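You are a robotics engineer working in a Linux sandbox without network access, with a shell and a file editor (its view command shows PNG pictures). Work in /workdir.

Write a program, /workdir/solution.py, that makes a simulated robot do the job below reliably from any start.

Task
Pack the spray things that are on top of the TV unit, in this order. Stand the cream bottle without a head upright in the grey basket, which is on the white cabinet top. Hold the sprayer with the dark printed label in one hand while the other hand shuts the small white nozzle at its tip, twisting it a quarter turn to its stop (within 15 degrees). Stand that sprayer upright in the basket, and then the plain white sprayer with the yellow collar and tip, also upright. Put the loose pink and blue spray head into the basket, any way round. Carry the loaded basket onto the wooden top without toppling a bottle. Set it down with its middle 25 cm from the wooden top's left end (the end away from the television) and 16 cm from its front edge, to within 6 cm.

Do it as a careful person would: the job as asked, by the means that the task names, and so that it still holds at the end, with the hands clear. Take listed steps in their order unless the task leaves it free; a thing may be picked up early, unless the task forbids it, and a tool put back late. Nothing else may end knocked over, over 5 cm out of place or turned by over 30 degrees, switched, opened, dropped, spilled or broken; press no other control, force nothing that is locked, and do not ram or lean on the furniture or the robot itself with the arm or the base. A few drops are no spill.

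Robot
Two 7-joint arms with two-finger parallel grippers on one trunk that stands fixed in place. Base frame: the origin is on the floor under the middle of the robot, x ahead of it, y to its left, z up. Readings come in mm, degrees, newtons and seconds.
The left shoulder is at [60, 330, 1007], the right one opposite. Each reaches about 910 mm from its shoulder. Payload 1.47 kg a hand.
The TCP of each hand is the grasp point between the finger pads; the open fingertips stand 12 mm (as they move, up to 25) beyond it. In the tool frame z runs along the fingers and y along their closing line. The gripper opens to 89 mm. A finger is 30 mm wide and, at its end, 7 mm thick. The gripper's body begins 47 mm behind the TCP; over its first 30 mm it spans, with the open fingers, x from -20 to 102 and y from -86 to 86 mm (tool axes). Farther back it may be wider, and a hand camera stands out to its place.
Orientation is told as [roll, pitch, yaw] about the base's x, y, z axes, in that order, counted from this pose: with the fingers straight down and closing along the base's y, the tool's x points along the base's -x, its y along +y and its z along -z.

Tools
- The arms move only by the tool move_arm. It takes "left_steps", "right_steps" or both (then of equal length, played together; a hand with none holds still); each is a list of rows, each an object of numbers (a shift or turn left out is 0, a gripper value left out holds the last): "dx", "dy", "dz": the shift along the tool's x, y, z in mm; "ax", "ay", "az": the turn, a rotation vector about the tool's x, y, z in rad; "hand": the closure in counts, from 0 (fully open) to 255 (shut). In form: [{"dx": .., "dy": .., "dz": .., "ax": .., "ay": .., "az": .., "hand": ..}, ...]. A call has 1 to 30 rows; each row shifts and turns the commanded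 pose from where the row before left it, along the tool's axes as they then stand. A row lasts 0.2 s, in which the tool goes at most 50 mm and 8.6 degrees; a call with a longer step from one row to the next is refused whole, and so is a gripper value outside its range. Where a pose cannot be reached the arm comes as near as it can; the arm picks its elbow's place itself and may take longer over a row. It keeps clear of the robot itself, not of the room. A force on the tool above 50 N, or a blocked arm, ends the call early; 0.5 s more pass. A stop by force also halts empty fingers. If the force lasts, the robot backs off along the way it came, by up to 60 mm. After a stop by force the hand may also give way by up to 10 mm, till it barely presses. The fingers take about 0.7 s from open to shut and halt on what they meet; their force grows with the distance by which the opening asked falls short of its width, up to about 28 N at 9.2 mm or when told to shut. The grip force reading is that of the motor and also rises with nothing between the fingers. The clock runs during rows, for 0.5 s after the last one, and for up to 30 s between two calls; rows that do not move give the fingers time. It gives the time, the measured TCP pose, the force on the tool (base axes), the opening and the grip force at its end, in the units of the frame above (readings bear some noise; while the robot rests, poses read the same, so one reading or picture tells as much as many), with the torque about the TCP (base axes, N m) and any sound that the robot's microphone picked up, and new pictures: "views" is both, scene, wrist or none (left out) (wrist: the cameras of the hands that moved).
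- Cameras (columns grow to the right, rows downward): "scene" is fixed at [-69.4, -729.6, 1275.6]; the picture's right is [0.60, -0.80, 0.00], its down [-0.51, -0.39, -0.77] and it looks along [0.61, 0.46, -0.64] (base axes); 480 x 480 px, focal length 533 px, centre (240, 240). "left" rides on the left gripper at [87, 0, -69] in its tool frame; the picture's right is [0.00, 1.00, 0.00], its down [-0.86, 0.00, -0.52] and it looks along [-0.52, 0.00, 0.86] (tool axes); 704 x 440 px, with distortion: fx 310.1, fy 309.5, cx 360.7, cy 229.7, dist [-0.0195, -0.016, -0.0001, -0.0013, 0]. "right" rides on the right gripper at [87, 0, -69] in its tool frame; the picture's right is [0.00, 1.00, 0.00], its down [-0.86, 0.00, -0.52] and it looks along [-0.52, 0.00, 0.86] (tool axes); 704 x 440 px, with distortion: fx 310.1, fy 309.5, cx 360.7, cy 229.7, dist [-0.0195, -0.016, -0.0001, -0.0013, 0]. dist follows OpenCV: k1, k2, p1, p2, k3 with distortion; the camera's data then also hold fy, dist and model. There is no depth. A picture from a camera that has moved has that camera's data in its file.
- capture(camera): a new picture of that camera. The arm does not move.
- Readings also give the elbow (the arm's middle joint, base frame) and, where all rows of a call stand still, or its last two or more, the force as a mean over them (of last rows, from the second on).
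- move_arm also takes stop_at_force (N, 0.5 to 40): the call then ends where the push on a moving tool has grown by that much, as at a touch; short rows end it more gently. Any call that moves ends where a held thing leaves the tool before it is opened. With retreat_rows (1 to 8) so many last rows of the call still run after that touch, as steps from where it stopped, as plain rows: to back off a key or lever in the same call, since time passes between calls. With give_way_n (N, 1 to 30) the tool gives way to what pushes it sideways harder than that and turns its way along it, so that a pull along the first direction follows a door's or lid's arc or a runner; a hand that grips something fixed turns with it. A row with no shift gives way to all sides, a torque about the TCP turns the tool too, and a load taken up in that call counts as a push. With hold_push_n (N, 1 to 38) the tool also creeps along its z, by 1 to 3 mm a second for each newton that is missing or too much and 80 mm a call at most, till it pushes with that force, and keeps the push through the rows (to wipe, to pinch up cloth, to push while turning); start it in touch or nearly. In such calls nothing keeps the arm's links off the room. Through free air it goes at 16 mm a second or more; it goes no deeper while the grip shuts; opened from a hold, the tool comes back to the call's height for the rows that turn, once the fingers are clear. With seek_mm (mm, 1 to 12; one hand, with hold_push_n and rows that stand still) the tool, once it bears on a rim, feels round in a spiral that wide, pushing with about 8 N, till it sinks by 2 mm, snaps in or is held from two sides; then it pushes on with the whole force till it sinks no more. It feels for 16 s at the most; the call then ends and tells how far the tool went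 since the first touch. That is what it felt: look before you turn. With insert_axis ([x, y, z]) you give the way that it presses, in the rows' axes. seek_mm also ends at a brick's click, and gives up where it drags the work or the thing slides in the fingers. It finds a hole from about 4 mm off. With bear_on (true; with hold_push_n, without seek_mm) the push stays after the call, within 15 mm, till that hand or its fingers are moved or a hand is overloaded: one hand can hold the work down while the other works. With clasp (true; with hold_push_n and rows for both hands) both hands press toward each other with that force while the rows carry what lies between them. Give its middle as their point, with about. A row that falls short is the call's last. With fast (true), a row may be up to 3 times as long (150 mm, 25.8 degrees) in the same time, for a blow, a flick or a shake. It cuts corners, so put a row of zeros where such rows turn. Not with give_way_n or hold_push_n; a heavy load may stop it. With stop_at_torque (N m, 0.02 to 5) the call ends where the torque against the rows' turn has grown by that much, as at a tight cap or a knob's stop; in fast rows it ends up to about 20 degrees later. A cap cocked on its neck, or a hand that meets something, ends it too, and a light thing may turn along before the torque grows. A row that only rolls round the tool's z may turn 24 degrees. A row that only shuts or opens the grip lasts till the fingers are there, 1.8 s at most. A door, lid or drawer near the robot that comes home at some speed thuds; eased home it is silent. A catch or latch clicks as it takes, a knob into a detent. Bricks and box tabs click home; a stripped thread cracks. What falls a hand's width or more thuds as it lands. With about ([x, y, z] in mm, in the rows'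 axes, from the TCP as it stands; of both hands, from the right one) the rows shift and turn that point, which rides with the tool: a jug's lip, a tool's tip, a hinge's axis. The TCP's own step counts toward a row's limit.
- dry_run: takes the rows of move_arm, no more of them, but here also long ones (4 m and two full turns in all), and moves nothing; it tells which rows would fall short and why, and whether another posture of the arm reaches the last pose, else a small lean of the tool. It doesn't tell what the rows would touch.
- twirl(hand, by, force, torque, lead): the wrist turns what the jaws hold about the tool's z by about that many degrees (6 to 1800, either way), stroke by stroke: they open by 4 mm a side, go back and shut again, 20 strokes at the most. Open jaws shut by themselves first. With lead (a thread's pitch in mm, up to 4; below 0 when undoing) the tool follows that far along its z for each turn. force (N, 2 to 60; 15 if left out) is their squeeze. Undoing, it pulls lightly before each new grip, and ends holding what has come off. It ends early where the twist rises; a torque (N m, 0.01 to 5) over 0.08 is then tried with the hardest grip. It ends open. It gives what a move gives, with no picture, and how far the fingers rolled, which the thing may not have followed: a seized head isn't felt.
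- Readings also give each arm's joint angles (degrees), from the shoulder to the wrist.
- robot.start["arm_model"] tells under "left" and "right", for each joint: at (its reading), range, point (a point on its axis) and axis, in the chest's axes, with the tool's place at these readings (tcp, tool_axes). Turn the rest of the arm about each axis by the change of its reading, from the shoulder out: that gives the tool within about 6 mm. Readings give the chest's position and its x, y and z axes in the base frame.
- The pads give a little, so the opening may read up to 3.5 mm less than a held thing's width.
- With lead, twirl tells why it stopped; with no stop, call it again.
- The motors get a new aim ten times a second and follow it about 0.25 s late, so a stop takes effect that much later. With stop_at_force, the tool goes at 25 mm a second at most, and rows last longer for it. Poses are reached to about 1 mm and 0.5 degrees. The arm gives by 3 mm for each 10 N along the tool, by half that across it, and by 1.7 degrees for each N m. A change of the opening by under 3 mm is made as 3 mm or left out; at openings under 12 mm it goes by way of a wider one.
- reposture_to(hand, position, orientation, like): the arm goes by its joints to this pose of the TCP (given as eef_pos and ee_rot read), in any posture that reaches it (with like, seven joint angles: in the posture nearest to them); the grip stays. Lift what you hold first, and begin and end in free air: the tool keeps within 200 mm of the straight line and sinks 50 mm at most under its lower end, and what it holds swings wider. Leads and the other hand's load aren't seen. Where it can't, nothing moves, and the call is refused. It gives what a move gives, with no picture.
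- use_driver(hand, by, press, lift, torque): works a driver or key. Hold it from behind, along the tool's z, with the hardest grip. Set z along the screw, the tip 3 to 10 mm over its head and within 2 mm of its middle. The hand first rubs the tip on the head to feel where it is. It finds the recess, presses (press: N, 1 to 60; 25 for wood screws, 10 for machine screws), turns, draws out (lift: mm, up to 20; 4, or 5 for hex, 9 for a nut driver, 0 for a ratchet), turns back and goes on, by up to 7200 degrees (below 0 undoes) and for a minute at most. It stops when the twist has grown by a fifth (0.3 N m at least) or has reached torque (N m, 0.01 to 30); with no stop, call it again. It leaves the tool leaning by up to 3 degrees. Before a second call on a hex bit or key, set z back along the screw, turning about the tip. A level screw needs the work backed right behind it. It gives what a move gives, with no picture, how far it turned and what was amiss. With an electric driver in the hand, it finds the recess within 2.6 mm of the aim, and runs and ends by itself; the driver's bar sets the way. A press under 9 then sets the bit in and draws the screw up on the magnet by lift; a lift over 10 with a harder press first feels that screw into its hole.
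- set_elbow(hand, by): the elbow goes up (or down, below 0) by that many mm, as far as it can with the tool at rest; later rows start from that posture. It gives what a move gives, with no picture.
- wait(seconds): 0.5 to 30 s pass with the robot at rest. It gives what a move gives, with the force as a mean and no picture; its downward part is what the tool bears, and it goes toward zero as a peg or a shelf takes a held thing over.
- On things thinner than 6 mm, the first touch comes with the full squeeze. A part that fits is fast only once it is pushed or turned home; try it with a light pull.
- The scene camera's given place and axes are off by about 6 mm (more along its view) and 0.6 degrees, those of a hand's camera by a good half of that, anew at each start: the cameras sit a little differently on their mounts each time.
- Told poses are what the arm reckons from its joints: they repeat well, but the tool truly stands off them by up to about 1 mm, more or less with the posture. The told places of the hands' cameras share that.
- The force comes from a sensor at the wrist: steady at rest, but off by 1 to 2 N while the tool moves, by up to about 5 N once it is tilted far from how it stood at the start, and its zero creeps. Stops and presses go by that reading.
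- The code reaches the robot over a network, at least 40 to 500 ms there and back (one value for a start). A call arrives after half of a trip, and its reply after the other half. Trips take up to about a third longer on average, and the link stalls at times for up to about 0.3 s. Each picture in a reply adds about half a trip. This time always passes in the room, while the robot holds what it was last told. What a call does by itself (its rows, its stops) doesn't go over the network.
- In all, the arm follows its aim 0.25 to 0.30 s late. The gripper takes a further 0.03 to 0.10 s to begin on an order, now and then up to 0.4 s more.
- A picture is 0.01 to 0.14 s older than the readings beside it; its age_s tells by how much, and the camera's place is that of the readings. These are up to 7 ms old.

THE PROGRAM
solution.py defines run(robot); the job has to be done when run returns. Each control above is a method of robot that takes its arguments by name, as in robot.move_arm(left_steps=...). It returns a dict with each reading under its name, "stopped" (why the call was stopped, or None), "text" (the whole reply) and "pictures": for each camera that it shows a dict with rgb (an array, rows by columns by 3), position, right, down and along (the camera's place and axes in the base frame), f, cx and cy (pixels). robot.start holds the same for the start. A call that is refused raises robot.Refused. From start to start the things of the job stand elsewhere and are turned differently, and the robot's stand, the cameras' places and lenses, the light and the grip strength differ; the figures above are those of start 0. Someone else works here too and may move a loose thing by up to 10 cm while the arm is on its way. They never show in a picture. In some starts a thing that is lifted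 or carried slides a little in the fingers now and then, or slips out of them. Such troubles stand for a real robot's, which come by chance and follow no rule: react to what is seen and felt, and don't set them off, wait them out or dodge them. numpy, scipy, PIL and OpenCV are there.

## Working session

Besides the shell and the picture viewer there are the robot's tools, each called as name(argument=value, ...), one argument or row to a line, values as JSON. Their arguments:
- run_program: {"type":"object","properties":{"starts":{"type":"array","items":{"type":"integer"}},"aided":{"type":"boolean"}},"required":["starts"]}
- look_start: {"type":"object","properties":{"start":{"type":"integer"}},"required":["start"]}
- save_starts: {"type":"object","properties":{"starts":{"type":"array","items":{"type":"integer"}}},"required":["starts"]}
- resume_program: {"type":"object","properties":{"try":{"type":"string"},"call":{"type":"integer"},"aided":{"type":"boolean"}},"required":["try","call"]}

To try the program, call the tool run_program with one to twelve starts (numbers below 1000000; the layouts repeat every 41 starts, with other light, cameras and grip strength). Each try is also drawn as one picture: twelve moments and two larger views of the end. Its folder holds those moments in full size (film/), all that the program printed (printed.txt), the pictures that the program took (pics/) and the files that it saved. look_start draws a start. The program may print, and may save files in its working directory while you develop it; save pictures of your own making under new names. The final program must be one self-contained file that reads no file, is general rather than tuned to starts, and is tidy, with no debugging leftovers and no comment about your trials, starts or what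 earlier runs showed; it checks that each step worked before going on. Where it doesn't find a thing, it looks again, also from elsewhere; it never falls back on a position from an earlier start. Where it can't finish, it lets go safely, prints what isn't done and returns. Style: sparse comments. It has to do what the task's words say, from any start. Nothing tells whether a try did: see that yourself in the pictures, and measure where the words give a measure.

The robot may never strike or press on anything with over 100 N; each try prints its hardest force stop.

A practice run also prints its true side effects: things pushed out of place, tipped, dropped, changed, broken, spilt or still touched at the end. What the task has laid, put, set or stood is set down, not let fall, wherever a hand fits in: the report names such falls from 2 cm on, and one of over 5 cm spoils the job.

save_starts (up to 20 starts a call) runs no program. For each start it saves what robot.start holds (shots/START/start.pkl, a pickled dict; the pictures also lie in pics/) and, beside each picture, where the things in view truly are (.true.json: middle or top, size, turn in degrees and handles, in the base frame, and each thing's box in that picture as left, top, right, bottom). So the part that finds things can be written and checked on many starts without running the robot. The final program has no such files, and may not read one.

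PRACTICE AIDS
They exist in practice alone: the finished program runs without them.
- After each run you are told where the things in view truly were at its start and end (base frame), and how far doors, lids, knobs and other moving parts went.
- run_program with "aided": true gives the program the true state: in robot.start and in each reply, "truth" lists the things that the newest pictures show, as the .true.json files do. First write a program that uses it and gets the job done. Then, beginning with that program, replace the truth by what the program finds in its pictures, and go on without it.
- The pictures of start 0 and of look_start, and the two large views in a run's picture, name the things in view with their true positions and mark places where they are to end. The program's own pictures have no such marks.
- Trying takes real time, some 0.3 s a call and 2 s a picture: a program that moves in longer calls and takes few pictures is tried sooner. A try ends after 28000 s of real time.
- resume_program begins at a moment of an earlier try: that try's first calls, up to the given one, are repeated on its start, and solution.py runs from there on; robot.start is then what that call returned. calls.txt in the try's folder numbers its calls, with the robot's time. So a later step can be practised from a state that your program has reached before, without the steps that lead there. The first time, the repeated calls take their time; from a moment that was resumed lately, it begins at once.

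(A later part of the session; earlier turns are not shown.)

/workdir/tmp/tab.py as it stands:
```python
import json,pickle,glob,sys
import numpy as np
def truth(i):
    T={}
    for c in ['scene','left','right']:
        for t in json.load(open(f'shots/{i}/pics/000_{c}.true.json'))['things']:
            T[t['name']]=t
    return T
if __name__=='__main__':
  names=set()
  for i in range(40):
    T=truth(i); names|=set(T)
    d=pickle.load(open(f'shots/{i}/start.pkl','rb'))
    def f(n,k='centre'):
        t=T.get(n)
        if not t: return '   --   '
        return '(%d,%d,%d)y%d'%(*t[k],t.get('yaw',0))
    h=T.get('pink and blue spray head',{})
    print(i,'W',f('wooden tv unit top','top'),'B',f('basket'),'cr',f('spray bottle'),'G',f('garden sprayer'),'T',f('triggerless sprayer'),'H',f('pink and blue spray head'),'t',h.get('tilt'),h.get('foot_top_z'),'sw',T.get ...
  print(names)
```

```bash
cd /workdir; cat dev/p1_base.py dev/p2_kin.py dev/p3_shapes.py
```

```text
import itertools
from dataclasses import dataclass

import cv2
import numpy as np
from scipy import ndimage
from scipy.spatial import ConvexHull
from scipy.spatial.transform import Rotation

UP = np.array([0.0, 0.0, 1.0])
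DOWNWARD = np.diag([-1.0, 1.0, -1.0])
CAMERA = np.array([87.0, 0.0, -69.0])
CAMERA_AXIS = np.array([-0.52, 0.0, 0.854])


# ---------------------------------------------------------------- geometry

def unit(v):
    v = np.asarray(v, float)
    return v / np.maximum(np.linalg.norm(v, axis=-1, keepdims=True), 1e-9)


def norm(v):
    return np.linalg.norm(v, axis=-1)


def turn(axis, degrees):
    vector = unit(axis) * np.radians(np.asarray(degrees, float))[..., None]
    return Rotation.from_rotvec(vector.reshape(-1, 3)).as_matrix().reshape(vector.shape + (3,))


def yawed(degrees):
    return turn(UP, degrees)


def angle_between(a, b):
    return np.degrees(np.arccos(np.clip(np.sum(unit(a) * unit(b), -1), -1, 1)))


def bearing(v):
    return np.degrees(np.arctan2(v[..., 1], v[..., 0]))


def wrap(degrees, period=360):
    return (degrees + period / 2) % period - period / 2


def aim(heading, tilt, roll):
    """Tool axes: fingers tilted from straight down toward a heading; at roll 180 the camera is on top."""
    return yawed(heading) @ turn([0, -1, 0], tilt) @ yawed(roll) @ DOWNWARD


@dataclass
class Pose:
    p: np.ndarray
    R: np.ndarray

    def __post_init__(self):
        self.p = np.asarray(self.p, float)

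    def __matmul__(self, other):
        return Pose(self.p + (self.R @ other.p[..., None])[..., 0], self.R @ other.R)

    def __getitem__(self, index):
        return Pose(self.p[index], self.R[index])

    def __len__(self):
        return len(self.p)

    @property
    def inverse(self):
        back = np.swapaxes(self.R, -1, -2)
        return Pose(-(back @ self.p[..., None])[..., 0], back)

    def apply(self, points):
        return points @ np.swapaxes(self.R, -1, -2) + self.p[..., None, :]

    def at(self, point):
        return self.p + self.R @ np.asarray(point, float)

    def local(self, points):
        return (points - self.p) @ self.R

    def shifted(self, by):
        return Pose(self.p + by, self.R)

    def backed(self, distance):
        return Pose(self.p - distance * self.R[..., 2], self.R)

    def toward(self, other, share):
        twist = Rotation.from_matrix(self.R.T @ other.R).as_rotvec()
        share = np.asarray(share, float)[..., None]
        return Pose(self.p + share * (other.p - self.p), self.R @ Rotation.from_rotvec(share * twist).as_matrix())

    def gap(self, other):
        return norm(self.p - other.p), np.degrees(Rotation.from_matrix(self.R.T @ other.R).magnitude())


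def stack(poses):
    return Pose(np.array([pose.p for pose in poses]), np.array([pose.R for pose in poses]))


def camera_at(position, R):
    return Pose(np.asarray(position, float) - R @ CAMERA, R)


# ---------------------------------------------------------------- kinematics

class Kinematics:
    def __init__(self, model, chest):
        self.zero = np.array(model["at"])
        self.low, self.high = np.array(model["range"]).T
        self.points = chest.apply(np.array(model["point"]))
        self.axes = unit(model["axis"]) @ chest.R.T
        self.tool = chest @ Pose(model["tcp"], Rotation.from_matrix(np.array(model["tool_axes"]).T).as_matrix())
        self.cross = np.cross(np.eye(3), self.axes[:, None])
        self.shoulder = self.points[0]
        self.sense = np.sign(self.axes[0, 2])

    def forward(self, q):
        """The tool's poses and the joints' points and axes for rows of joint angles."""
        angle = np.radians(q - self.zero)[..., None, None]
        turns = np.eye(3) + np.sin(angle) * self.cross + (1 - np.cos(angle)) * (self.cross @ self.cross)
        R, shift = np.eye(3)[None], np.zeros((len(q), 3))
        points, axes = np.empty((len(q), 7, 3)), np.empty((len(q), 7, 3))
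        for i in range(7):
            points[:, i], axes[:, i] = R @ self.points[i] + shift, R @ self.axes[i]
            R = R @ turns[:, i]
            shift = points[:, i] - R @ self.points[i]
        return Pose(R @ self.tool.p + shift, R @ self.tool.R), points, axes

    def solve(self, goal, q, rest=None, rounds=45):
        """Joint angles for the goals, from the seeds q; the free elbow is drawn toward rest."""
        q = np.array(q, float)
        pull = np.array([0.0, 0.0, 1.0, 0.0, 0.6, 0.0, 0.0])
        for k in range(rounds):
            tool, points, axes = self.forward(q)
            error = np.c_[(goal.p - tool.p) / 300, Rotation.from_matrix(goal.R @ tool.inverse.R).as_rotvec()]
            J = np.concatenate([np.cross(axes, tool.p[:, None] - points) / 300, axes], 2)
            drift = np.zeros_like(q)
            if rest is not None and k < rounds - 12:
                cramp = np.maximum(self.low + 25 - q, 0) - np.maximum(q - self.high + 25, 0)
                drift = np.radians(0.25 * pull * (rest - q) + 0.5 * cramp)
            residue = error - np.einsum("nij,ni->nj", J, drift)
            step = drift + (J @ np.linalg.solve(np.swapaxes(J, 1, 2) @ J + 4e-4 * np.eye(6), residue[..., None]))[..., 0]
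            step *= np.minimum(1, 0.35 / (np.abs(step).max(1, keepdims=True) + 1e-9))
            q = np.clip(q + np.degrees(step), self.low + 4, self.high - 4)
        return q, np.abs(error).max(1) < 2e-3

    def seeds(self, goal):
        """Elbow-up postures in the upright plane through the shoulder and each goal."""
        reach = goal.backed(247).p - self.shoulder
        q = np.tile([0.0, 60, 0, 100, 0, 0, 0], (len(reach), 1))
        q[:, 0] = self.sense * bearing(reach)
        outward = unit(reach * [1, 1, 0])
        q[:, 5] = 20 - np.degrees(np.arctan2(np.sum(goal.R[..., 2] * outward, 1), -goal.R[:, 2, 2]))
        tool, _, axes = self.forward(q)
        roll = np.arctan2(np.sum(np.cross(tool.R[..., 0], goal.R[..., 0]) * axes[:, 6], 1),
                          np.sum(tool.R[..., 0] * goal.R[..., 0], 1))
        q[:, 6] = np.clip(np.degrees(roll), -165, 165)
        return q

    def postures(self, goal):
        return self.solve(goal, self.seeds(goal), rest=np.zeros(7))


# ---------------------------------------------------------------- shapes (mm)

WOOD_TOP, CABINET_TOP, BASKET_FLOOR = 442.0, 420.0, 3.0
WALL, CABINET_FRONT, CABINET_LEFT, CABINET_RIGHT = 315.0, -60.0, 580.0, -600.0
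RIM, RIM_HEIGHT, HANDLE_HEIGHT, RIM_CORNER, FLARE = np.array([166.0, 124.0]), 89.0, 107.0, 45.0, 0.24
NOZZLE, NOZZLE_AXIS = np.array([48.5, 0, 203.0]), unit([0.929, 0, 0.37])
COLLAR = np.array([0, 0, 149.0])
TUBE = np.array([[-10, 0, 45], [-10, 0, 0], [-12, 0, -30], [-16, 0, -60], [-22, 0, -94.0]])
HEAD_WEIGHT = np.array([0, 0, 68.0])


def rod(start, direction, profile, sides=28):
    """Corners of a round part; the profile lists (distance along it, radius)."""
    direction = unit(direction)
    across = unit(np.cross(direction, [0, 1, 0]))
    spokes = turn(direction, np.arange(sides) * 360 / sides) @ across
    return np.concatenate([np.asarray(start, float) + s * direction + r * spokes for s, r in profile])


def slab(outline, half):
    return np.array([[x, y, z] for x, z in outline for y in (-half, half)], float)


class Shape:
    """A rigid thing as named convex parts, with its distance field and points of its skin."""
    CELL = 2.5

    def __init__(self, parts):
        self.names, self.parts = zip(*parts)
        self.corners = np.concatenate(self.parts)
        self.origin = self.corners.min(0) - 12 * self.CELL
        cells = np.ceil((self.corners.max(0) - self.origin) / self.CELL).astype(int) + 13
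        grid = self.origin + self.CELL * np.moveaxis(np.indices(cells), 0, -1)
        inside = np.zeros(cells, bool)
        for part in self.parts:
            near = ((grid > part.min(0) - 1) & (grid < part.max(0) + 1)).all(-1)
            planes = np.unique(ConvexHull(part).equations.round(3), axis=0)
            inside[near] |= (grid[near] @ planes[:, :3].T + planes[:, 3] < 0.5).all(1)
        depth = ndimage.distance_transform_edt(inside)
        self.field = (self.CELL * (ndimage.distance_transform_edt(~inside) - depth)).astype(np.float32)
        self.field -= np.sign(self.field) * self.CELL / 4
        skin = grid[depth == 1]
        self.skin = skin[np.unique(np.round(skin / 13), axis=0, return_index=True)[1]]

    def distance(self, points):
        cell = (points - self.origin) / self.CELL
        inner = np.clip(cell, 0, np.array(self.field.shape) - 1)
        return self.field[tuple(np.moveaxis(np.rint(inner).astype(int), -1, 0))] + 0.8 * self.CELL * norm(cell - inner)

    def outline(self, pose, view, step=4.0):
        """Points of the shape that lie on its parts' outlines in a view, each with a point just ahead."""
        hulls, chains = [], []
        for part in self.parts:
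            pixels = view.project(pose.apply(part)).astype(np.float32)
            order = cv2.convexHull(pixels, returnPoints=False)[:, 0]
            hulls.append(pixels[order])
            chains.append(part[np.r_[order, order[0]]])
        depths = [norm(pose.at(part.mean(0)) - view.pose.p) for part in self.parts]
        points, ahead, owners = [], [], []
        for i, chain in enumerate(chains):
            p, a = lines(chain, step=step)
            pixels, keep = view.project(pose.apply(p)), np.ones(len(p), bool)
            for j, hull in enumerate(hulls):
                if j != i and (depths[j] < depths[i] or self.names[j] == self.names[i]):
                    side, offset = unit(np.roll(hull, -1, 0) - hull), pixels[:, None] - hull
                    keep &= (side[:, 0] * offset[..., 1] - side[:, 1] * offset[..., 0]).min(1) < -0.5
            points.append(p[keep])
            ahead.append(a[keep])
            owners += [self.names[i]] * keep.sum()
        return np.concatenate(points), np.concatenate(ahead), np.array(owners)


BOTTLE_PARTS = [("body", rod([0, 0, 0], UP, [(0, 42), (3, 45), (66, 45.5), (72, 43), (80, 36), (97, 20)], 40)),
                ("neck", rod([0, 0, 0], UP, [(97, 19.8), (139, 15.5)], 20))]
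BOTTLE = Shape(BOTTLE_PARTS + [("mouth", rod([0, 0, 0], UP, [(139, 11.8), (155, 11.8)], 16))])
SPRAYER = Shape(BOTTLE_PARTS + [
    ("collar", rod([0, 0, 0], UP, [(139, 16.5), (157, 16.5), (159, 14.5)], 20)),
    ("head", rod([0, 0, 0], UP, [(159, 10), (170, 10)], 12)),
    ("head", slab([(-11.5, 170), (-11.5, 183), (0, 191), (14, 180), (11, 170)], 8.5)),
    ("head", slab([(0, 191), (40.5, 208), (45, 196), (14, 180)], 8.5)),
    ("head", slab([(3, 193), (-8, 193), (-19, 189), (-18, 187), (0, 190)], 7.5)),
    ("head", slab([(-19, 189), (-29, 181), (-38, 171), (-36.5, 170), (-18, 187)], 7.5)),
    ("nozzle", rod(NOZZLE, NOZZLE_AXIS, [(-6, 7.2), (3.5, 7.2), (6.5, 4.5)], 12))])
HEAD = Shape([
    ("blue", slab([(-28, 74), (-20, 91), (0, 94), (10, 94), (10, 68), (-20, 67)], 11)),
    ("blue", slab([(10, 94), (20, 94), (38, 90), (38, 74), (10, 73)], 10)),
    ("blue", slab([(-22, 89), (-37, 73), (-26, 73)], 8)),
    ("blue", rod([-10, 0, 0], UP, [(57, 10), (68, 10)], 10)),
    ("pink", rod([-10, 0, 0], UP, [(38, 16.5), (55, 16.5), (57, 14)], 14)),
    ("pink", rod([0, 0, 64], [1, 0, 0], [(0, 4), (16, 4)], 6)),
    ("pink", slab([(17, 74), (25, 74), (25, 58), (14, 58)], 5.5)),
    ("pink", slab([(25, 58), (39, 22), (35, 21), (21, 42), (14, 58)], 5.5)),
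    ("pink", rod([38, 0, 82], [1, 0, 0], [(0, 7.5), (8, 7.5), (11, 5)], 8))] + [
    ("tube", rod(a, b - a, [(0, 2.2), (norm(b - a), 2.2)], 6)) for a, b in itertools.pairwise(TUBE)])


def basket_loop(height=RIM_HEIGHT, inset=0.0, step=6.0):
    """Points round the basket's wall at a height, and their level outward normals."""
    radius = RIM_CORNER - FLARE * (RIM_HEIGHT - height) - inset
    angles = np.radians(np.add.outer(np.arange(4) * 90, np.linspace(0, 90, 8)))
    centres = np.array([[1, 1], [-1, 1], [-1, -1], [1, -1]])[:, None] * (RIM - RIM_CORNER)
    loop = (centres + radius * np.stack([np.cos(angles), np.sin(angles)], -1)).reshape(-1, 2)
    loop = np.c_[loop, np.full(len(loop), height)]
    points, ahead = lines(np.r_[loop, loop[:1]], step=step)
    return points, np.cross(ahead - points, UP)


def rim_height(points):
    handle = (np.abs(points[..., 0]) > 120) * np.cos(np.minimum(np.abs(points[..., 1]) / 68, 1) * np.pi / 2) ** 2
    return RIM_HEIGHT + (HANDLE_HEIGHT - RIM_HEIGHT) * handle


def past_rim(points):
    """Level distance of points outside the rim's outline (below 0 inside), in the basket's frame."""
    corner = np.abs(points[..., :2]) - (RIM - RIM_CORNER)
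    return norm(np.maximum(corner, 0)) + np.minimum(corner.max(-1), 0) - RIM_CORNER


def basket_wall_distance(points):
    height = np.clip(points[..., 2], 0, rim_height(points) - 3)
    across = past_rim(points) + 4 + FLARE * np.maximum(RIM_HEIGHT - height, 0)
    return np.hypot(0.97 * across, points[..., 2] - height) - 3


def box_distance(points, low, high):
    beyond = np.maximum(np.array(low) - points, points - np.array(high))
    return norm(np.maximum(beyond, 0)) + np.minimum(beyond.max(-1), 0)
```

```bash
cd /workdir; cat dev/p4_view.py dev/p5_find.py dev/off.py dev/vis.py dev/mont.py
```

```text
# ---------------------------------------------------------------- pictures

def blur(image, sigma):
    return cv2.GaussianBlur(image, (0, 0), sigma)


def slopes(image):
    return cv2.Sobel(image, cv2.CV_32F, 1, 0, scale=1 / 8), cv2.Sobel(image, cv2.CV_32F, 0, 1, scale=1 / 8)


def ramp(values, low, high):
    return np.clip((values - low) / (high - low), 0, 1)


class View:
    """A hand camera's picture with its place, and the maps that the fits read."""

    def __init__(self, picture, shift=(0, 0, 0), hidden=()):
        R = Rotation.from_matrix(np.array([picture[k] for k in ("right", "down", "along")]).T).as_matrix()
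        self.pose = Pose(np.array(picture["position"]) + R @ np.array(shift, float), R)
        self.focal = np.array([picture["f"], picture.get("fy", picture["f"])])
        self.centre = np.array([picture["cx"], picture["cy"]])
        self.dist = np.array(picture.get("dist", np.zeros(5)), float)
        self.rgb = np.asarray(picture["rgb"])
        self.size = np.array(self.rgb.shape[1::-1])
        self.seen = np.zeros(self.rgb.shape[:2], np.float32)
        self.seen[3:-3, 3:-3] = 1
        for part in hidden:
            if (self.pose.local(part)[:, 2] > 15).all():
                cv2.fillConvexPoly(self.seen, cv2.convexHull(self.project(part).astype(np.int32)), 0)
        self.log = np.log(blur(self.rgb.astype(np.float32), 0.8) + 12)
        self.light = self.log.mean(2)
        self.maps = {}

    def project(self, points):
        return self.pixels(self.pose.local(points))

    def pixels(self, local):
        depth = np.maximum(local[..., 2], 1.0)
        x, y = local[..., 0] / depth, local[..., 1] / depth
        k1, k2, p1, p2, k3 = self.dist
        r = np.minimum(x * x + y * y, 2.6)
        scale = 1 + r * (k1 + r * (k2 + r * k3))
        return np.stack([x * scale + 2 * p1 * x * y + p2 * (r + 2 * x * x),
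                         y * scale + p1 * (r + 2 * y * y) + 2 * p2 * x * y], -1) * self.focal + self.centre

    def rays(self, pixels):
        matrix = np.array([[self.focal[0], 0, self.centre[0]], [0, self.focal[1], self.centre[1]], [0, 0, 1]])
        flat = cv2.undistortPoints(np.asarray(pixels, float).reshape(-1, 1, 2), matrix, self.dist)[:, 0]
        return unit(np.c_[flat, np.ones(len(flat))]) @ self.pose.R.T

    def map(self, name, sigma=0):
        if (name, sigma) not in self.maps:
            if sigma:
                image = blur(self.map(name), sigma)
            else:
                image = getattr(self, "_" + name)().astype(np.float32)
                image *= self.seen if image.ndim == 2 else self.seen[..., None]
            self.maps[name, sigma] = image
        return self.maps[name, sigma]

    def read(self, name, pixels, sigma=0):
        image = self.map(name, sigma)
        flat = np.clip(pixels.reshape(-1, 2), -9, 2000).astype(np.float32)
        grid = np.resize(flat, (len(flat) // 1000 + 1, 1000, 2))
        values = cv2.remap(image, grid, None, cv2.INTER_LINEAR).reshape((-1,) + image.shape[2:])
        return values[:len(flat)].reshape(pixels.shape[:-1] + image.shape[2:])

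    def along(self, name, points, ahead, sigma):
        """How strongly an oriented map agrees with the short lines from points to ahead."""
        pixels = self.project(points)
        way = unit(self.project(ahead) - pixels)
        values = self.read(name, pixels, sigma)
        return values[..., 0] * (way[..., 1] ** 2 - way[..., 0] ** 2) - values[..., 1] * 2 * way[..., 0] * way[..., 1]

    def _visible(self):
        return self.seen.copy()

    def _light(self):
        return self.light - np.median(self.light)

    def _warm(self):
        return self.log[..., 0] - self.log[..., 2]

    def _texture(self):
        dx, dy = slopes(self.light)
        xx, xy, yy = blur(dx * dx, 3), blur(dx * dy, 3), blur(dy * dy, 3)
        weaker = np.sqrt(np.maximum((xx + yy) / 2 - np.hypot((xx - yy) / 2, xy), 0))
        return ramp(weaker - np.median(weaker), 0.002, 0.025)

    def _edge(self):
        dx, dy = slopes(np.dstack([self.light, 0.6 * blur(self.log[..., 1] - self.log[..., 2], 0.8)]))
        a, b = (dx * dx - dy * dy).sum(2), 2 * (dx * dy).sum(2)
        power = np.hypot(a, b) + 1e-9
        return np.dstack([a, b]) * (1 / (np.sqrt(power) * (np.sqrt(power) + 0.04)))[..., None]

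    def _rise(self):
        dx, dy = slopes(self.light)
        return np.dstack([dx, dy]) / (np.hypot(dx, dy) + 0.15)[..., None]


def search(score, start, spread, rounds=8, count=160, seed=0):
    """Cross-entropy search for the numbers that score best; score takes rows of them."""
    rng = np.random.default_rng(seed)
    best = mean = np.array(start, float)
    cover = np.diag(np.array(spread, float) ** 2)
    for _ in range(rounds):
        tries = np.r_[[best, mean], rng.multivariate_normal(mean, cover, count)]
        scores = score(tries)
        elite = tries[np.argsort(-scores)[:count // 7]]
        cover = 0.75 * (elite - mean).T @ (elite - mean) / len(elite) + 0.15 * cover
        best, mean = elite[0], elite.mean(0)
    return best, scores.max()


def lines(*chains, step=4.0):
    """Points along polylines, and beside each the point a millimetre further on."""
    points, ahead = [], []
    for chain in chains:
        for a, b in itertools.pairwise(np.asarray(chain, float)):
            count = max(1, round(norm(b - a) / step))
            points.append(a + (np.arange(count)[:, None] + 0.5) / count * (b - a))
            ahead.append(points[-1] + unit(b - a))
    return np.concatenate(points), np.concatenate(ahead)


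# ---------------------------------------------------------------- finding things

MOUNT = Pose([86.7, 0, -69.7], np.array([[0, 1, 0], [-0.856, 0, -0.517], [-0.517, 0, 0.856]]).T)


def mount_error(views):
    """How far a hand's camera sits off its told place, from the open fingers' outline."""
    points, ahead = lines([(16.2, 50.9, 0), (16.2, 50.9, 9.3), (16.2, 46.5, 9.3)], [(13.3, 44, 9.9), (-11.2, 44, 9.9)],
                          [(-13.2, 44, 7.9), (-13.2, 44, -22)], step=1.0)
    mirror = np.array([1, -1, 1])
    points, ahead = MOUNT.local(np.r_[points, ahead * mirror]), MOUNT.local(np.r_[ahead, points * mirror])

    def score(shifts, sigma):
        total = 0
        for view in views:
            pixels = view.pixels(points - shifts[:, None])
            way, rise = unit(view.pixels(ahead - shifts[:, None]) - pixels), view.read("rise", pixels, sigma)
            total += (rise[..., 1] * way[..., 0] - rise[..., 0] * way[..., 1]).mean(1) / len(views)
        return total

    shift, _ = search(lambda shifts: score(shifts, 3), np.zeros(3), [3] * 3)
    shift, quality = search(lambda shifts: score(shifts, 0), shift, [0.7] * 3)
    return shift if quality > 0.3 else np.zeros(3)


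def level(rows, height):
    """Upright poses from rows of x, y and yaw."""
    rows = np.asarray(rows, float)
    return Pose(np.concatenate([rows[..., :2], np.full(rows.shape[:-1] + (1,), height)], -1), yawed(rows[..., 2]))


def grid(*ranges):
    return np.stack(np.meshgrid(*ranges, indexing="ij"), -1).reshape(-1, len(ranges))


def in_batches(score, rows, size=2000):
    return np.concatenate([score(rows[i:i + size]) for i in range(0, len(rows), size)])


def peaks(rows, scores, apart, count):
    """The best rows that differ from each other by more than apart in some column."""
    found, scores = [], scores.copy()
    while len(found) < count and np.isfinite(scores).any():
        found.append(rows[np.argmax(scores)])
        scores[(np.abs(rows - found[-1]) <= apart).all(1)] = -np.inf
    return found


def find_room(views):
    """The room's frame: on the floor under the wooden top's front left corner."""
    wood = lines([(0, CABINET_RIGHT, WOOD_TOP), (0, 0, WOOD_TOP)], step=15), \
        lines([(0, 0, WOOD_TOP), (WALL, 0, WOOD_TOP)], step=8)
    cabinet = [(0, CABINET_RIGHT), (CABINET_FRONT, CABINET_RIGHT), (CABINET_FRONT, CABINET_LEFT), (WALL, CABINET_LEFT)]
    edges = wood + (lines([(x, y, CABINET_TOP) for x, y in cabinet], step=25),
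                    lines([(WALL, 0, WOOD_TOP), (WALL, -550, WOOD_TOP)], step=30))

    def score(rows, sigma):
        poses, total = level(rows, 0), 0
        for view in views:
            for points, ahead in edges:
                total += view.along("edge", poses.apply(points), poses.apply(ahead), sigma).mean(1)
            for points, ahead in wood:
                out = np.cross(UP, ahead - points) * (5 + 3 * sigma)
                inner, outer = (view.project(poses.apply(points + side * out)) for side in (-1, 1))
                step = view.read("warm", inner, 1.5) - view.read("warm", outer, 1.5)
                total += (np.clip(step / 0.3, -1, 1) * view.read("visible", inner) * view.read("visible", outer)).mean(1)
        return total / len(views)

    rows = grid(np.arange(250, 700, 8.0), np.arange(-350, 250, 8.0), [-4, 0, 4])
    starts = peaks(rows, in_batches(lambda part: score(part, 3), rows), [25, 25, 10], 3)
    fits = [search(lambda part: score(part, 2), row, [5, 5, 1.5], count=80) for row in starts]
    row, quality = search(lambda part: score(part, 0), max(fits, key=lambda fit: fit[1])[0], [2, 2, 0.3], count=80)
    return level(row, 0), quality


def basket_score(views, poses, sigma):
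    rim, out = basket_loop(step=18 if sigma > 1 else 6)
    rim[:, 2] = rim_height(rim)
    ahead = rim + unit(np.roll(rim, -1, 0) - np.roll(rim, 1, 0))
    lattice, normals = basket_loop(42, 4, step=25)
    floor = np.c_[grid(np.linspace(-110, 110, 5), [-65, 0, 65]), np.full(15, BASKET_FLOOR)]
    total = 0
    for view in views:
        total += 2 * view.along("edge", poses.apply(rim), poses.apply(ahead), sigma).mean(1)
        step = view.read("light", view.project(poses.apply(rim + 9 * out)), 1.5) \
            - view.read("light", view.project(poses.apply(rim - 9 * out)), 1.5)
        total += 0.5 * np.clip(step / 0.25, -1, 1).mean(1)
        if sigma > 1:
            wall = poses.apply(lattice)
            facing = ramp(np.sum(unit(wall - view.pose.p) * ((normals - FLARE * UP) @ poses.inverse.R), -1), 0.1, 0.4)
            total += 1.5 * (facing * view.read("texture", view.project(wall))).mean(1)
            total -= view.read("texture", view.project(poses.apply(floor))).mean(1) / 2
    return total / len(views)


def find_basket(views, rows, height):
    """The basket's pose near the best of the given rows of x, y and yaw."""
    def score(sigma):
        return lambda part: basket_score(views, level(part, height), sigma)

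    starts = peaks(rows, in_batches(score(4), rows), [25, 25, 12], 6)
    fits = [search(score(2), row, [7, 7, 3], count=70) for row in starts]
    row, quality = search(score(0.7), max(fits, key=lambda fit: fit[1])[0], [2, 2, 0.7], count=70)
    return level(row, height), quality
import sys,os,pickle,json,time,glob
sys.path.insert(0,'/workdir/dev'); sys.path.insert(0,'/workdir/tmp'); os.chdir('/workdir')
for f in sorted(glob.glob('dev/p[0-9]_*.py')): exec(compile(open(f).read(),f,'exec'))
from vis import load,tile,ortho
from tab import truth
np.set_printoptions(precision=1,suppress=True,linewidth=170)
def start(i): return pickle.load(open(f'shots/{i}/start.pkl','rb'))
def toolpose(s,h): return Pose(s[h+'_eef_pos'],Rotation.from_euler('xyz',s[h+'_ee_rot'],degrees=True).as_matrix()@DOWNWARD)
def draw(view,pts,col=(0,255,0),im=None,s=1,gain=1.5):
    if im is None: im=cv2.resize(np.clip(view.rgb*float(gain),0,255).astype(np.uint8),None,fx=s,fy=s,interpolation=cv2.INTER_CUBIC)
    for p in (view.project(np.asarray(pts).reshape(-1,3))+.5)*s-.5:
        if abs(p).max()<5000: cv2.circle(im,(int(round(p[0])),int(round(p[1]))),0 if s<2 else 1,col,-1)
    return im
def fingers_hidden(tool,w=89):
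    return [tool.apply(np.array([[x,k*y,z] for x in(-19,20) for y,z in [(w/2-3,15+13*(1-(w/89)**2)),(w/2+12,15+13*(1-(w/89)**2)),(w/2+22,-25),(w/2+45,-50),(w/2-10,-50)]])) for k in(1,-1)]
def startviews(i):
    s=start(i); V=[]
    for h in['left','right']:
        sh=mount_error([View(s['pictures'][h])]); V.append(View(s['pictures'][h],sh,fingers_hidden(toolpose(s,h))))
    return V
import json,numpy as np,cv2
from PIL import Image
def load(p):
    p=p.replace('.png','')
    d=json.load(open(p+'.json')); d['rgb']=np.array(Image.open(p+'.png').convert('RGB'))
    return d
def proj(d,P):
    R=np.array([d['right'],d['down'],d['along']],float)
    c=(np.asarray(P,float)-np.array(d['position']))@R.T
    z=np.maximum(c[...,2],1e-3); x=c[...,0]/z; y=c[...,1]/z
    k1,k2,p1,p2,k3=d.get('dist',[0]*5)
    r=np.minimum(x*x+y*y,2.6); s=1+k1*r+k2*r*r+k3*r**3
    return np.stack([d['f']*(x*s+2*p1*x*y+p2*(r+2*x*x))+d['cx'],d.get('fy',d['f'])*(y*s+p1*(r+2*y*y)+2*p2*x*y)+d['cy']],-1)
def ortho(d,o,u,v,ur,vr,s=3,grid=10,gain=1.0):
    U,V=np.meshgrid(np.arange(ur[0],ur[1],1/s),np.arange(vr[1],vr[0],-1/s))
    px=proj(d,np.array(o)+U[...,None]*np.array(u)+V[...,None]*np.array(v)).astype(np.float32)
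    im=cv2.remap(d['rgb'],px[...,0],px[...,1],cv2.INTER_CUBIC)
    im=np.clip(im*float(gain),0,255).astype(np.uint8)
    if grid:
      for a in range(int(np.ceil(ur[0]/grid))*grid,ur[1],grid):
        for b in range(int(np.ceil(vr[0]/grid))*grid,vr[1],grid):
            cv2.circle(im,(int((a-ur[0])*s),int((vr[1]-b)*s)),1,(255,0,0) if a%(5*grid)==0 or b%(5*grid)==0 else (0,255,0),-1)
      for a in range(int(np.ceil(ur[0]/grid/5))*grid*5,ur[1],grid*5): cv2.putText(im,str(a),(int((a-ur[0])*s)-8,12),0,.4,(0,255,255))
      for b in range(int(np.ceil(vr[0]/grid/5))*grid*5,vr[1],grid*5): cv2.putText(im,str(b),(0,int((vr[1]-b)*s)+4),0,.4,(0,255,255))
    return im
def tile(ims,nc,out='tmp/m.png'):
    h=max(i.shape[0] for i in ims); w=max(i.shape[1] for i in ims)
    o=np.zeros((h*((len(ims)+nc-1)//nc),w*nc,3),np.uint8)
    for k,i in enumerate(ims): o[(k//nc)*h:(k//nc)*h+i.shape[0],(k%nc)*w:(k%nc)*w+i.shape[1]]=i
    Image.fromarray(o).save(out)
import sys
from PIL import Image, ImageDraw
def mont(files,out,nc=2,scale=1.0,crop=None):
    ims=[Image.open(f).convert('RGB') for f in files]
    if crop: ims=[i.crop(crop) for i in ims]
    ims=[i.resize((int(i.width*scale),int(i.height*scale)),Image.LANCZOS) for i in ims]
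    w=max(i.width for i in ims);h=max(i.height for i in ims)
    im=Image.new('RGB',(w*nc,h*((len(ims)+nc-1)//nc)))
    for k,i in enumerate(ims):
        ImageDraw.Draw(i).text((3,3),'/'.join(files[k].split('/')[-3::2]),fill=(255,255,0))
        im.paste(i,((k%nc)*w,(k//nc)*h))
    im.save(out)
if __name__=='__main__':
    mont(sys.argv[3:],'tmp/m.png',int(sys.argv[1]),float(sys.argv[2]))
```

```bash
cd /workdir; cat dev/x2.py dev/e4.py; cat tmp/tab.py; cat tmp/c3.py
```

```text
import json, pickle
np.set_printoptions(precision=1,suppress=True,linewidth=170)
LOG=open('log.txt','w')
def log(*a): print(*a,file=LOG,flush=True)
def to_rpy(R): return [float(v) for v in Rotation.from_matrix(R@DOWNWARD).as_euler('xyz',degrees=True)]
class Bot:
    def __init__(s,robot):
        s.r=robot; s.T={}; s.upd(robot.start)
        st=robot.start
        am=st.get('arm_model') or pickle.load(open('/workdir/shots/0/start.pkl','rb'))['arm_model']
        ch=Pose(st['chest position'],np.array(st['chest axes']).T)
        s.K={h:Kinematics(am[h],ch) for h in ('left','right')}
    def upd(s,r):
        s.s=r
        for t in r.get('truth',[]): s.T[t['name']]=t
        return r
    def pose(s,h): return Pose(s.s[h+'_eef_pos'],Rotation.from_euler('xyz',s.s[h+'_ee_rot'],degrees=True).as_matrix()@DOWNWARD)
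    def rows(s,h,way,step=45,turn=8,n=None):
        a=s.pose(h); out=[]
        for w in way:
            d,g=a.gap(w); k=n or max(1,int(np.ceil(max(d/step,g/turn))))
            P=a.toward(w,np.arange(k+1)/k)
            for i in range(k):
                D=P[i].inverse@P[i+1]
                out.append(dict(zip(['dx','dy','dz','ax','ay','az'],map(float,np.r_[D.p,Rotation.from_matrix(D.R).as_rotvec()]))))
            a=w
        return out
    def rep(s,h,goal,tag):
        log(tag,h,'t',s.s['time'],'at',s.pose(h).p,'err',np.array(s.pose(h).gap(goal)),'q',s.s[h+'_joint angles'],'F',s.s[h+'_contact_force'],'M',s.s[h+'_moment'],'o',s.s[h+'_opening'],s.s['stopped'] or '')
    def go(s,h,*way,step=45,turn=8,views=None,**k):
        rows=s.rows(h,way,step,turn)
        for i in range(0,len(rows),30):
            kk=dict(k)
            if views and i+30>=len(rows): kk['views']=views
            r=s.upd(s.r.move_arm(**{h+'_steps':rows[i:i+30]},**kk))
            if r['stopped']: break
        s.rep(h,way[-1],'go'); return r
    def jump(s,h,goal,look=False):
        q,ok=s.K[h].postures(stack([goal]))
        if not ok[0]: log('NO IK',h,goal.p,q[0]); return False
        try: r=s.upd(s.r.reposture_to(hand=h,position=[float(v) for v in goal.p],orientation=to_rpy(goal.R),like=[float(v) for v in q[0]]))
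        except s.r.Refused as e: log('REFUSED',h,goal.p,q[0],e); return False
        s.rep(h,goal,'jump'); 
        if np.abs(q[0]-s.s[h+'_joint angles']).max()>3: log('   wanted',q[0])
        if look: s.cap(h)
        return True
    def cap(s,c):
        r=s.r.capture(camera=c)
        for t in r.get('truth',[]): s.T[t['name']]=t
        return r
    def grip(s,h,c,**k):
        r=s.upd(s.r.move_arm(**{h+'_steps':[{'hand':c}]},**k))
        log(h,'grip',c,'open',r[h+'_opening'],r[h+'_grasp_force'],'F',r[h+'_contact_force'],'M',r[h+'_moment'],r['stopped'])
        return r
    def weigh(s,h):
        r=s.upd(s.r.wait(seconds=1)); log('weigh',h,r[h+'_contact_force'],r[h+'_moment'],r[h+'_opening'])
def head_pose(T):
    n=T['pink and blue spray head nozzle']; t=T['pink and blue spray head trigger']
    X=unit(n['axis']); Y=unit(t['axis']); Y=unit(Y-X*(X@Y)); R=np.c_[X,Y,np.cross(X,Y)]
    return Pose(T['pink and blue spray head']['centre'],R)
def cnt(w): return int(round(255*(1-w/88.9)))
def run(robot):
    b=Bot(robot)
    b.jump('left',Pose([450,280,850],aim(-10,0,0)),True)
    b.jump('right',Pose([450,-330,850],aim(0,20,180)),True)
    B=Pose(b.T['basket']['centre'],yawed(b.T['basket']['yaw'])); B.p[2]=423
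    slots=sorted([B.at(s) for s in [(-85,40,0),(0,-40,0),(85,40,0)]],key=lambda p:-norm(p-b.K['right'].shoulder))
    for k,name in enumerate(['spray bottle','garden sprayer','triggerless sprayer']):
        c=np.array(b.T[name]['centre']); c[2]=442
        hd=bearing(c-b.K['right'].shoulder) if k==0 else 0
        g=Pose(c+[0,0,130],aim(hd,40,180)).backed(4)
        b.jump('right',g.backed(60).shifted([0,0,120]),True)
        b.go('right',g.backed(60),g)
        b.grip('right',255)
        b.go('right',g.shifted([0,0,140])); b.weigh('right')
        hold=g.inverse@Pose(c,np.eye(3))
        if k==1:
            P=Pose([470,-150,560],yawed(0))
            b.jump('right',P@hold.inverse)
            b.jump('left',Pose([470,120,850],aim(-90,55,180)),True)
            n=b.T['triggerless white spray head nozzle']; log(n,P.at([0,48,203]))
            ax=unit(n['axis']); R=aim(bearing(-ax),np.degrees(np.arccos(ax[2])),135)
            t=Pose(n['centre'],R).backed(19)
            b.grip('left',cnt(45))
            b.jump('left',t.backed(60),True)
            b.go('left',t,step=15,views='both')
            b.grip('left',255,views='both'); b.weigh('left'); b.weigh('right')
            for i in range(11):
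                r=b.upd(robot.move_arm(left_steps=[{'az':np.radians(10)}],views='wrist' if i%2==0 else 'none'))
                log(i,'Mz',round(float(np.array(r['left_moment'])@R[:,2]),3),round(float(np.array(r['right_moment'])@R[:,2]),3),r['left_contact_force'],r['left_opening'],r['right_opening'],b.T['triggerless white spray head nozzle']['now'],r['stopped'])
            b.grip('left',cnt(45))
            b.go('left',b.pose('left').backed(80))
            b.jump('left',Pose([450,330,850],aim(-20,20,180)))
            b.grip('left',0)
        s=slots[k]; hd2=bearing(s-b.K['right'].shoulder)
        pl=Pose(s,yawed(hd2-hd))@hold.inverse
        b.jump('right',pl.shifted([0,0,170]))
        b.go('right',pl.shifted([0,0,12]))
        b.go('right',pl.shifted([0,0,-8]),step=3,stop_at_force=3)
        b.grip('right',cnt(55))
        b.go('right',pl.backed(70),pl.backed(70).shifted([0,0,100]))
        b.grip('right',0)
        b.cap('right'); log(b.T[name],s)
    b.jump('right',Pose([450,-330,850],aim(0,20,180)))
    b.jump('left',Pose([520,100,850],aim(-20,0,0)),True)
    H=head_pose(b.T); log(H.p)
    g=Pose(H.at([-18,0,-70]),aim(-20,15,0))
    b.grip('left',cnt(40))
    b.jump('left',g.backed(80),True)
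    b.go('left',g,views='wrist'); b.grip('left',255,views='wrist')
    b.go('left',g.shifted([0,0,120]),views='both'); b.weigh('left'); log(b.T['pink and blue spray head'])
import json,pickle,glob,sys
import numpy as np
def truth(i):
    T={}
    for c in ['scene','left','right']:
        for t in json.load(open(f'shots/{i}/pics/000_{c}.true.json'))['things']:
            T[t['name']]=t
    return T
if __name__=='__main__':
  names=set()
  for i in range(40):
    T=truth(i); names|=set(T)
    d=pickle.load(open(f'shots/{i}/start.pkl','rb'))
    def f(n,k='centre'):
        t=T.get(n)
        if not t: return '   --   '
        return '(%d,%d,%d)y%d'%(*t[k],t.get('yaw',0))
    h=T.get('pink and blue spray head',{})
    print(i,'W',f('wooden tv unit top','top'),'B',f('basket'),'cr',f('spray bottle'),'G',f('garden sprayer'),'T',f('triggerless sprayer'),'H',f('pink and blue spray head'),'t',h.get('tilt'),h.get('foot_top_z'),'sw',T.get('wall lights switch',{}).get('centre'))
  print(names)
exec(open('/workdir/dev/off.py').read())
E=[]
for i in range(40):
    V=startviews(i); T=truth(i); W=np.array(T['wooden tv unit top']['top']); t=time.time()
    r,q=find_room(V); t1=time.time()-t
    rows=grid(r.p[0]+np.arange(-20,240,12.),r.p[1]+np.arange(60,480,12.),np.arange(0,180,6.))
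    b,qb=find_basket(V,rows,420); B=T['basket']
    e=np.r_[r.p[:2]-W[:2]-[-160,290],bearing(r.R[:,0]),q,b.p[:2]-B['centre'][:2],wrap(bearing(b.R[:,0])-B['yaw'],180),qb]; E.append(e)
    if i<3 or abs(e[[0,1,4,5]]).max()>9: print(i,e,t1,time.time()-t)
E=np.array(E); np.set_printoptions(precision=2); print(np.median(E,0),E.std(0),E.min(0),E.max(0),sep='\n')
```

View /workdir/start0/pics/000_left.png

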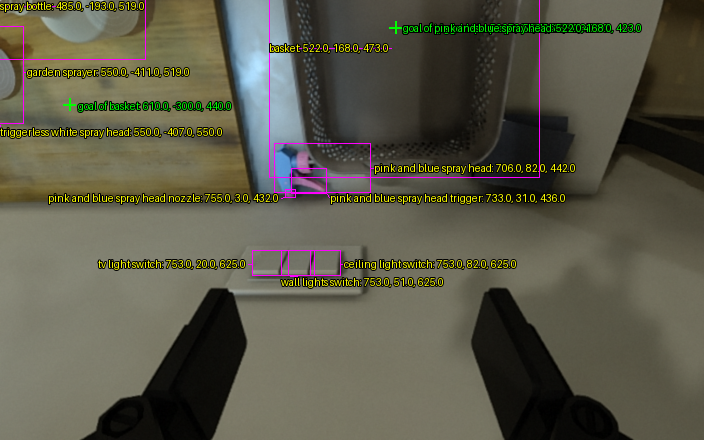

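```bash
cd /workdir; python3 tmp/tab.py | cut -c1-190; ls runs/006_start1 runs/006_start1/pics runs/005_start15/pics runs/004_start0/pics runs/003_start0/pics | head -150 | tr '\n' ' '
```

```text
0 W (610,-340,442)y-90 B (522,168,473)y3 cr (485,-193,519)y3 G (550,-411,519)y-90 T (550,-581,519)y-90 H (706,82,442)y-176 t 96 [414.0, 470.0] sw [753.0, 51.0, 625.0]
1 W (560,-340,442)y-90 B (488,143,473)y173 cr (500,-117,519)y-90 G (500,-267,519)y-90 T (500,-437,519)y-90 H (684,40,513)y92 t 174 [415.0, 611.0] sw [703.0, 51.0, 625.0]
2 W (560,-340,442)y-90 B (491,114,473)y155 cr (500,-223,519)y-90 G (500,-373,519)y-90 T (500,-543,519)y-90 H (636,11,514)y89 t 163 [412.0, 615.0] sw [703.0, 51.0, 625.0]
3 W (560,-390,442)y-90 B (536,30,473)y-173 cr (498,-185,519)y91 G (452,-370,519)y-90 T (452,-540,519)y-90 H (665,-85,513)y4 t 174 [415.0, 611.0] sw [703.0, 1.0, 625.0]
4 W (560,-340,442)y-90 B (485,117,473)y90 cr (471,-172,519)y93 G (448,-320,519)y-90 T (448,-490,519)y-90 H (686,-18,513)y-69 t 174 [415.0, 611.0] sw [703.0, 52.0, 625.0]
5 W (610,-390,442)y-90 B (570,61,473)y-90 cr (534,-203,519)y-3 G (550,-327,519)y-90 T (550,-497,519)y-90 H (719,-58,513)y55 t 174 [415.0, 611.0] sw [753.0, 1.0, 625.0]
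6 W (610,-340,442)y-90 B (553,92,473)y-178 cr (587,-220,519)y1 G (550,-371,519)y-90 T (550,-541,519)y-90 H (686,-49,535)y92 t 174 [437.0, 633.0] sw [753.0, 51.0, 625.0]
7 W (560,-390,442)y-90 B (567,54,473)y-95 cr (453,-200,519)y-176 G (544,-370,519)y-90 T (544,-540,519)y-90 H (699,-193,520)y45 t 114 [444.0, 596.0] sw [703.0, 1.0, 625.0]
8 W (560,-390,442)y-90 B (488,63,473)y8 cr (543,-243,519)y91 G (533,-370,519)y-90 T (533,-540,519)y-90 H (670,-47,514)y119 t 163 [412.0, 615.0] sw [703.0, 2.0, 625.0]
9 W (610,-340,442)y-90 B (574,135,473)y-10 cr (529,-160,519)y-177 G (509,-320,519)y-90 T (509,-490,519)y-90 H (636,-10,525)y105 t 165 [423.0, 626.0] sw [753.0, 51.0, 625.0]
10 W (660,-340,442)y-90 B (543,122,473)y89 cr (600,-134,519)y-90 G (600,-284,519)y-90 T (600,-454,519)y-90 H (729,209,451)y-90 t 85 [404.0, 497.0] sw [803.0, 51.0, 625.0]
11 W (660,-340,442)y-90 B (606,125,473)y-6 cr (593,-263,519)y88 G (600,-419,519)y-90 T (600,-589,519)y-90 H (747,-28,513)y-1 t 174 [415.0, 611.0] sw [803.0, 51.0, 625.0]
12 W (610,-340,442)y-90 B (523,161,473)y-4 cr (547,-157,519)y-5 G (550,-271,519)y-90 T (550,-441,519)y-90 H (698,6,513)y-162 t 174 [415.0, 611.0] sw [753.0, 51.0, 625.0]
13 W (660,-290,442)y-90 B (623,177,473)y-16 cr (600,-212,519)y-90 G (600,-362,519)y-90 T (600,-532,519)y-90 H (755,49,519)y34 t 152 [417.0, 620.0] sw [803.0, 101.0, 625.0]
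14 W (610,-340,442)y-90 B (531,121,473)y-169 cr (524,-105,519)y95 G (484,-320,519)y-90 T (484,-490,519)y-90 H (691,-13,493)y81 t 131 [411.0, 576.0] sw [753.0, 52.0, 625.0]
15 W (610,-340,442)y-90 B (593,63,473)y4 cr (500,-184,519)y95 G (550,-374,519)y-90 T (550,-544,519)y-90 H (682,-93,535)y94 t 174 [437.0, 633.0] sw [753.0, 51.0, 625.0]
16 W (610,-340,442)y-90 B (570,110,473)y-90 cr (550,-115,519)y-90 G (550,-265,519)y-90 T (550,-435,519)y-90 H (716,30,513)y76 t 174 [415.0, 611.0] sw [753.0, 51.0, 625.0]
17 W (560,-340,442)y-90 B (468,71,473)y-3 cr (505,-194,519)y92 G (500,-398,519)y-90 T (500,-568,519)y-90 H (638,60,466)y102 t 96 [418.0, 513.0] sw [703.0, 51.0, 625.0]
18 W (610,-340,442)y-90 B (540,113,473)y-174 cr (589,-112,519)y-3 G (550,-279,519)y-90 T (550,-449,519)y-90 H (718,23,513)y67 t 174 [415.0, 611.0] sw [753.0, 51.0, 625.0]
19 W (560,-340,442)y-90 B (542,109,473)y-174 cr (542,-121,519)y89 G (500,-378,519)y-90 T (500,-548,519)y-90 H (659,-35,513)y-10 t 174 [415.0, 611.0] sw [703.0, 51.0, 625.0]
20 W (610,-340,442)y-90 B (570,111,473)y-90 cr (517,-170,519)y-90 G (517,-320,519)y-90 T (517,-490,519)y-90 H (728,-73,535)y-10 t 174 [437.0, 633.0] sw [753.0, 51.0, 625.0]
21 W (610,-390,442)y-90 B (555,112,473)y-179 cr (523,-249,519)y88 G (496,-370,519)y-90 T (496,-540,519)y-90 H (625,-47,513)y90 t 174 [415.0, 611.0] sw [753.0, 1.0, 625.0]
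22 W (560,-340,442)y-90 B (476,102,473)y-14 cr (470,-177,519)y-91 G (500,-378,519)y-90 T (500,-548,519)y-90 H (651,20,513)y59 t 174 [415.0, 611.0] sw [703.0, 51.0, 625.0]
23 W (560,-340,442)y-90 B (479,95,473)y6 cr (500,-135,519)y-90 G (500,-285,519)y-90 T (500,-455,519)y-90 H (673,-86,457)y6 t 106 [414.0, 501.0] sw [703.0, 51.0, 625.0]
24 W (560,-340,442)y-90 B (545,108,473)y-96 cr (483,-159,519)y179 G (455,-320,519)y-90 T (455,-490,519)y-90 H (561,-161,464)y-150 t 96 [436.0, 492.0] sw [703.0, 51.0, 625.0]
25 W (610,-340,442)y-90 B (536,107,473)y21 cr (490,-294,519)y-90 G (550,-417,519)y-90 T (550,-587,519)y-90 H (670,16,510)y53 t 152 [412.0, 609.0] sw [753.0, 51.0, 625.0]
26 W (660,-340,442)y-90 B (640,158,473)y1 cr (600,-131,519)y-90 G (600,-281,519)y-90 T (600,-451,519)y-90 H (731,16,513)y88 t 174 [415.0, 611.0] sw [803.0, 51.0, 625.0]
27 W (610,-340,442)y-90 B (586,104,473)y79 cr (550,-243,519)y-90 G (550,-393,519)y-90 T (550,-563,519)y-90 H (685,-57,511)y-152 t 129 [437.0, 585.0] sw [753.0, 52.0, 625.0]
28 W (610,-340,442)y-90 B (538,98,473)y149 cr (548,-187,519)y95 G (550,-398,519)y-90 T (550,-568,519)y-90 H (713,51,451)y-46 t 84 [401.0, 500.0] sw [753.0, 52.0, 625.0]
29 W (560,-390,442)y-90 B (513,40,473)y-2 cr (448,-220,519)y-90 G (448,-370,519)y-90 T (448,-540,519)y-90 H (516,-151,487)y172 t 127 [414.0, 559.0] sw [703.0, 2.0, 625.0]
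30 W (610,-340,442)y-90 B (527,104,473)y90 cr (519,-127,519)y94 G (512,-320,519)y-90 T (512,-490,519)y-90 H (710,6,513)y-17 t 174 [415.0, 611.0] sw [753.0, 51.0, 625.0]
31 W (560,-340,442)y-90 B (525,106,473)y17 cr (464,-170,519)y-90 G (464,-320,519)y-90 T (464,-490,519)y-90 H (639,-14,513)y-7 t 174 [415.0, 611.0] sw [703.0, 51.0, 625.0]
32 W (660,-340,442)y-90 B (550,115,473)y97 cr (600,-274,519)y-90 G (600,-424,519)y-90 T (600,-594,519)y-90 H (716,62,442)y-2 t 96 [414.0, 470.0] sw [803.0, 51.0, 625.0]
33 W (560,-390,442)y-90 B (433,249,473)y91 cr (505,-257,519)y5 G (535,-370,519)y-90 T (535,-540,519)y-90 H (659,106,451)y-88 t 85 [404.0, 497.0] sw [703.0, 1.0, 625.0]
34 W (610,-340,442)y-90 B (570,110,473)y-90 cr (593,-170,519)y-90 G (593,-320,519)y-90 T (593,-490,519)y-90 H (715,153,451)y-87 t 85 [404.0, 497.0] sw [753.0, 51.0, 625.0]
35 W (560,-340,442)y-90 B (519,111,473)y-90 cr (500,-119,519)y-90 G (500,-269,519)y-90 T (500,-439,519)y-90 H (651,-35,513)y179 t 174 [415.0, 611.0] sw [703.0, 52.0, 625.0]
36 W (560,-340,442)y-90 B (520,111,473)y-90 cr (500,-219,519)y-90 G (500,-369,519)y-90 T (500,-539,519)y-90 H (649,-34,533)y92 t 167 [432.0, 634.0] sw [703.0, 52.0, 625.0]
37 W (660,-290,442)y-90 B (590,191,473)y10 cr (632,-247,519)y-2 G (600,-368,519)y-90 T (600,-538,519)y-90 H (747,87,513)y68 t 174 [415.0, 611.0] sw [803.0, 101.0, 625.0]
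38 W (610,-340,442)y-90 B (570,111,473)y-90 cr (550,-138,519)y-90 G (550,-288,519)y-90 T (550,-458,519)y-90 H (724,-102,486)y4 t 126 [413.0, 558.0] sw [753.0, 51.0, 625.0]
39 W (660,-290,442)y-90 B (602,126,473)y169 cr (646,-103,519)y3 G (600,-363,519)y-90 T (600,-533,519)y-90 H (736,-34,535)y129 t 174 [437.0, 633.0] sw [803.0, 101.0, 625.0]
{'triggerless sprayer', 'garden sprayer', 'wooden tv unit top', 'tv light switch', 'triggerless white spray head', 'pink and blue spray head nozzle', 'pink and blue spray head trigger', 'spr
runs/003_start0/pics: 000_left.json 000_left.png 000_right.json 000_right.png 000_scene.json 000_scene.png 001_left.json 001_left.png 002_right.json 002_right.png 003_right.json 003_right.png 003_scene.json 003_scene.png 004_right.json 004_right.png 005_right.json 005_right.png 006_right.json 006_right.png 006_scene.json 006_scene.png 008_left.json 008_left.png 009_left.json 009_left.png 009_scene.json 009_scene.png  runs/004_start0/pics: 000_left.json 000_left.png 000_right.json 000_right.png 000_scene.json 000_scene.png 002_right.json 002_right.png 003_right.json 003_right.png 005_right.json 005_right.png 007_left.json 007_left.png 009_left.json 009_left.png 012_left.json 012_left.png 014_left.json 014_left.png 015_right.json 015_right.png 017_left.json 017_left.png 018_right.json 018_right.png 024_left.json 024_left.png 025_left.json 025_left.png 026_left.json 026_left.png  runs/005_start15/pics: 000_left.json 000_left.png 000_right.json 000_right.png 000_scene.json 000_scene.png 002_left.json 002_left.png 005_right.json 005_right.png 007_left.json 007_left.png 011_left.json 011_left.png 013_left.json 013_left.png 016_left.json 016_left.png 021_right.json 021_right.png 025_right.json 025_right.png  runs/006_start1: calls.txt film film.png log.txt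 pics printed.txt solution.py  runs/006_start1/pics: 000_left.json 000_left.png 000_right.json 000_right.png 000_scene.json 000_scene.png 002_right.json 002_right.png 005_right.json 005_right.png 019_right.json 019_right.png 021_right.json 021_right.png 030_left.json 030_left.png 034_left.json 034_left.png 035_left.json 035_left.png 035_scene.json 035_scene.png 036_left.json 036_left.png 036_scene.json 036_scene.png 039_left.json 039_left.png 042_left.json 042_left.png 044_left.json 044_left.png 046_left.json 046_left.png 049_left.json 049_left.png 051_left.json 051_left.png 065_right.json 065_right.png 068_right.json 068_right.png 082_right.json 082_right.png 086_left.json 086_left.png 089_left.json 089_left.png 090_left.json 090_left.png 091_left.json 091_left.png 
```

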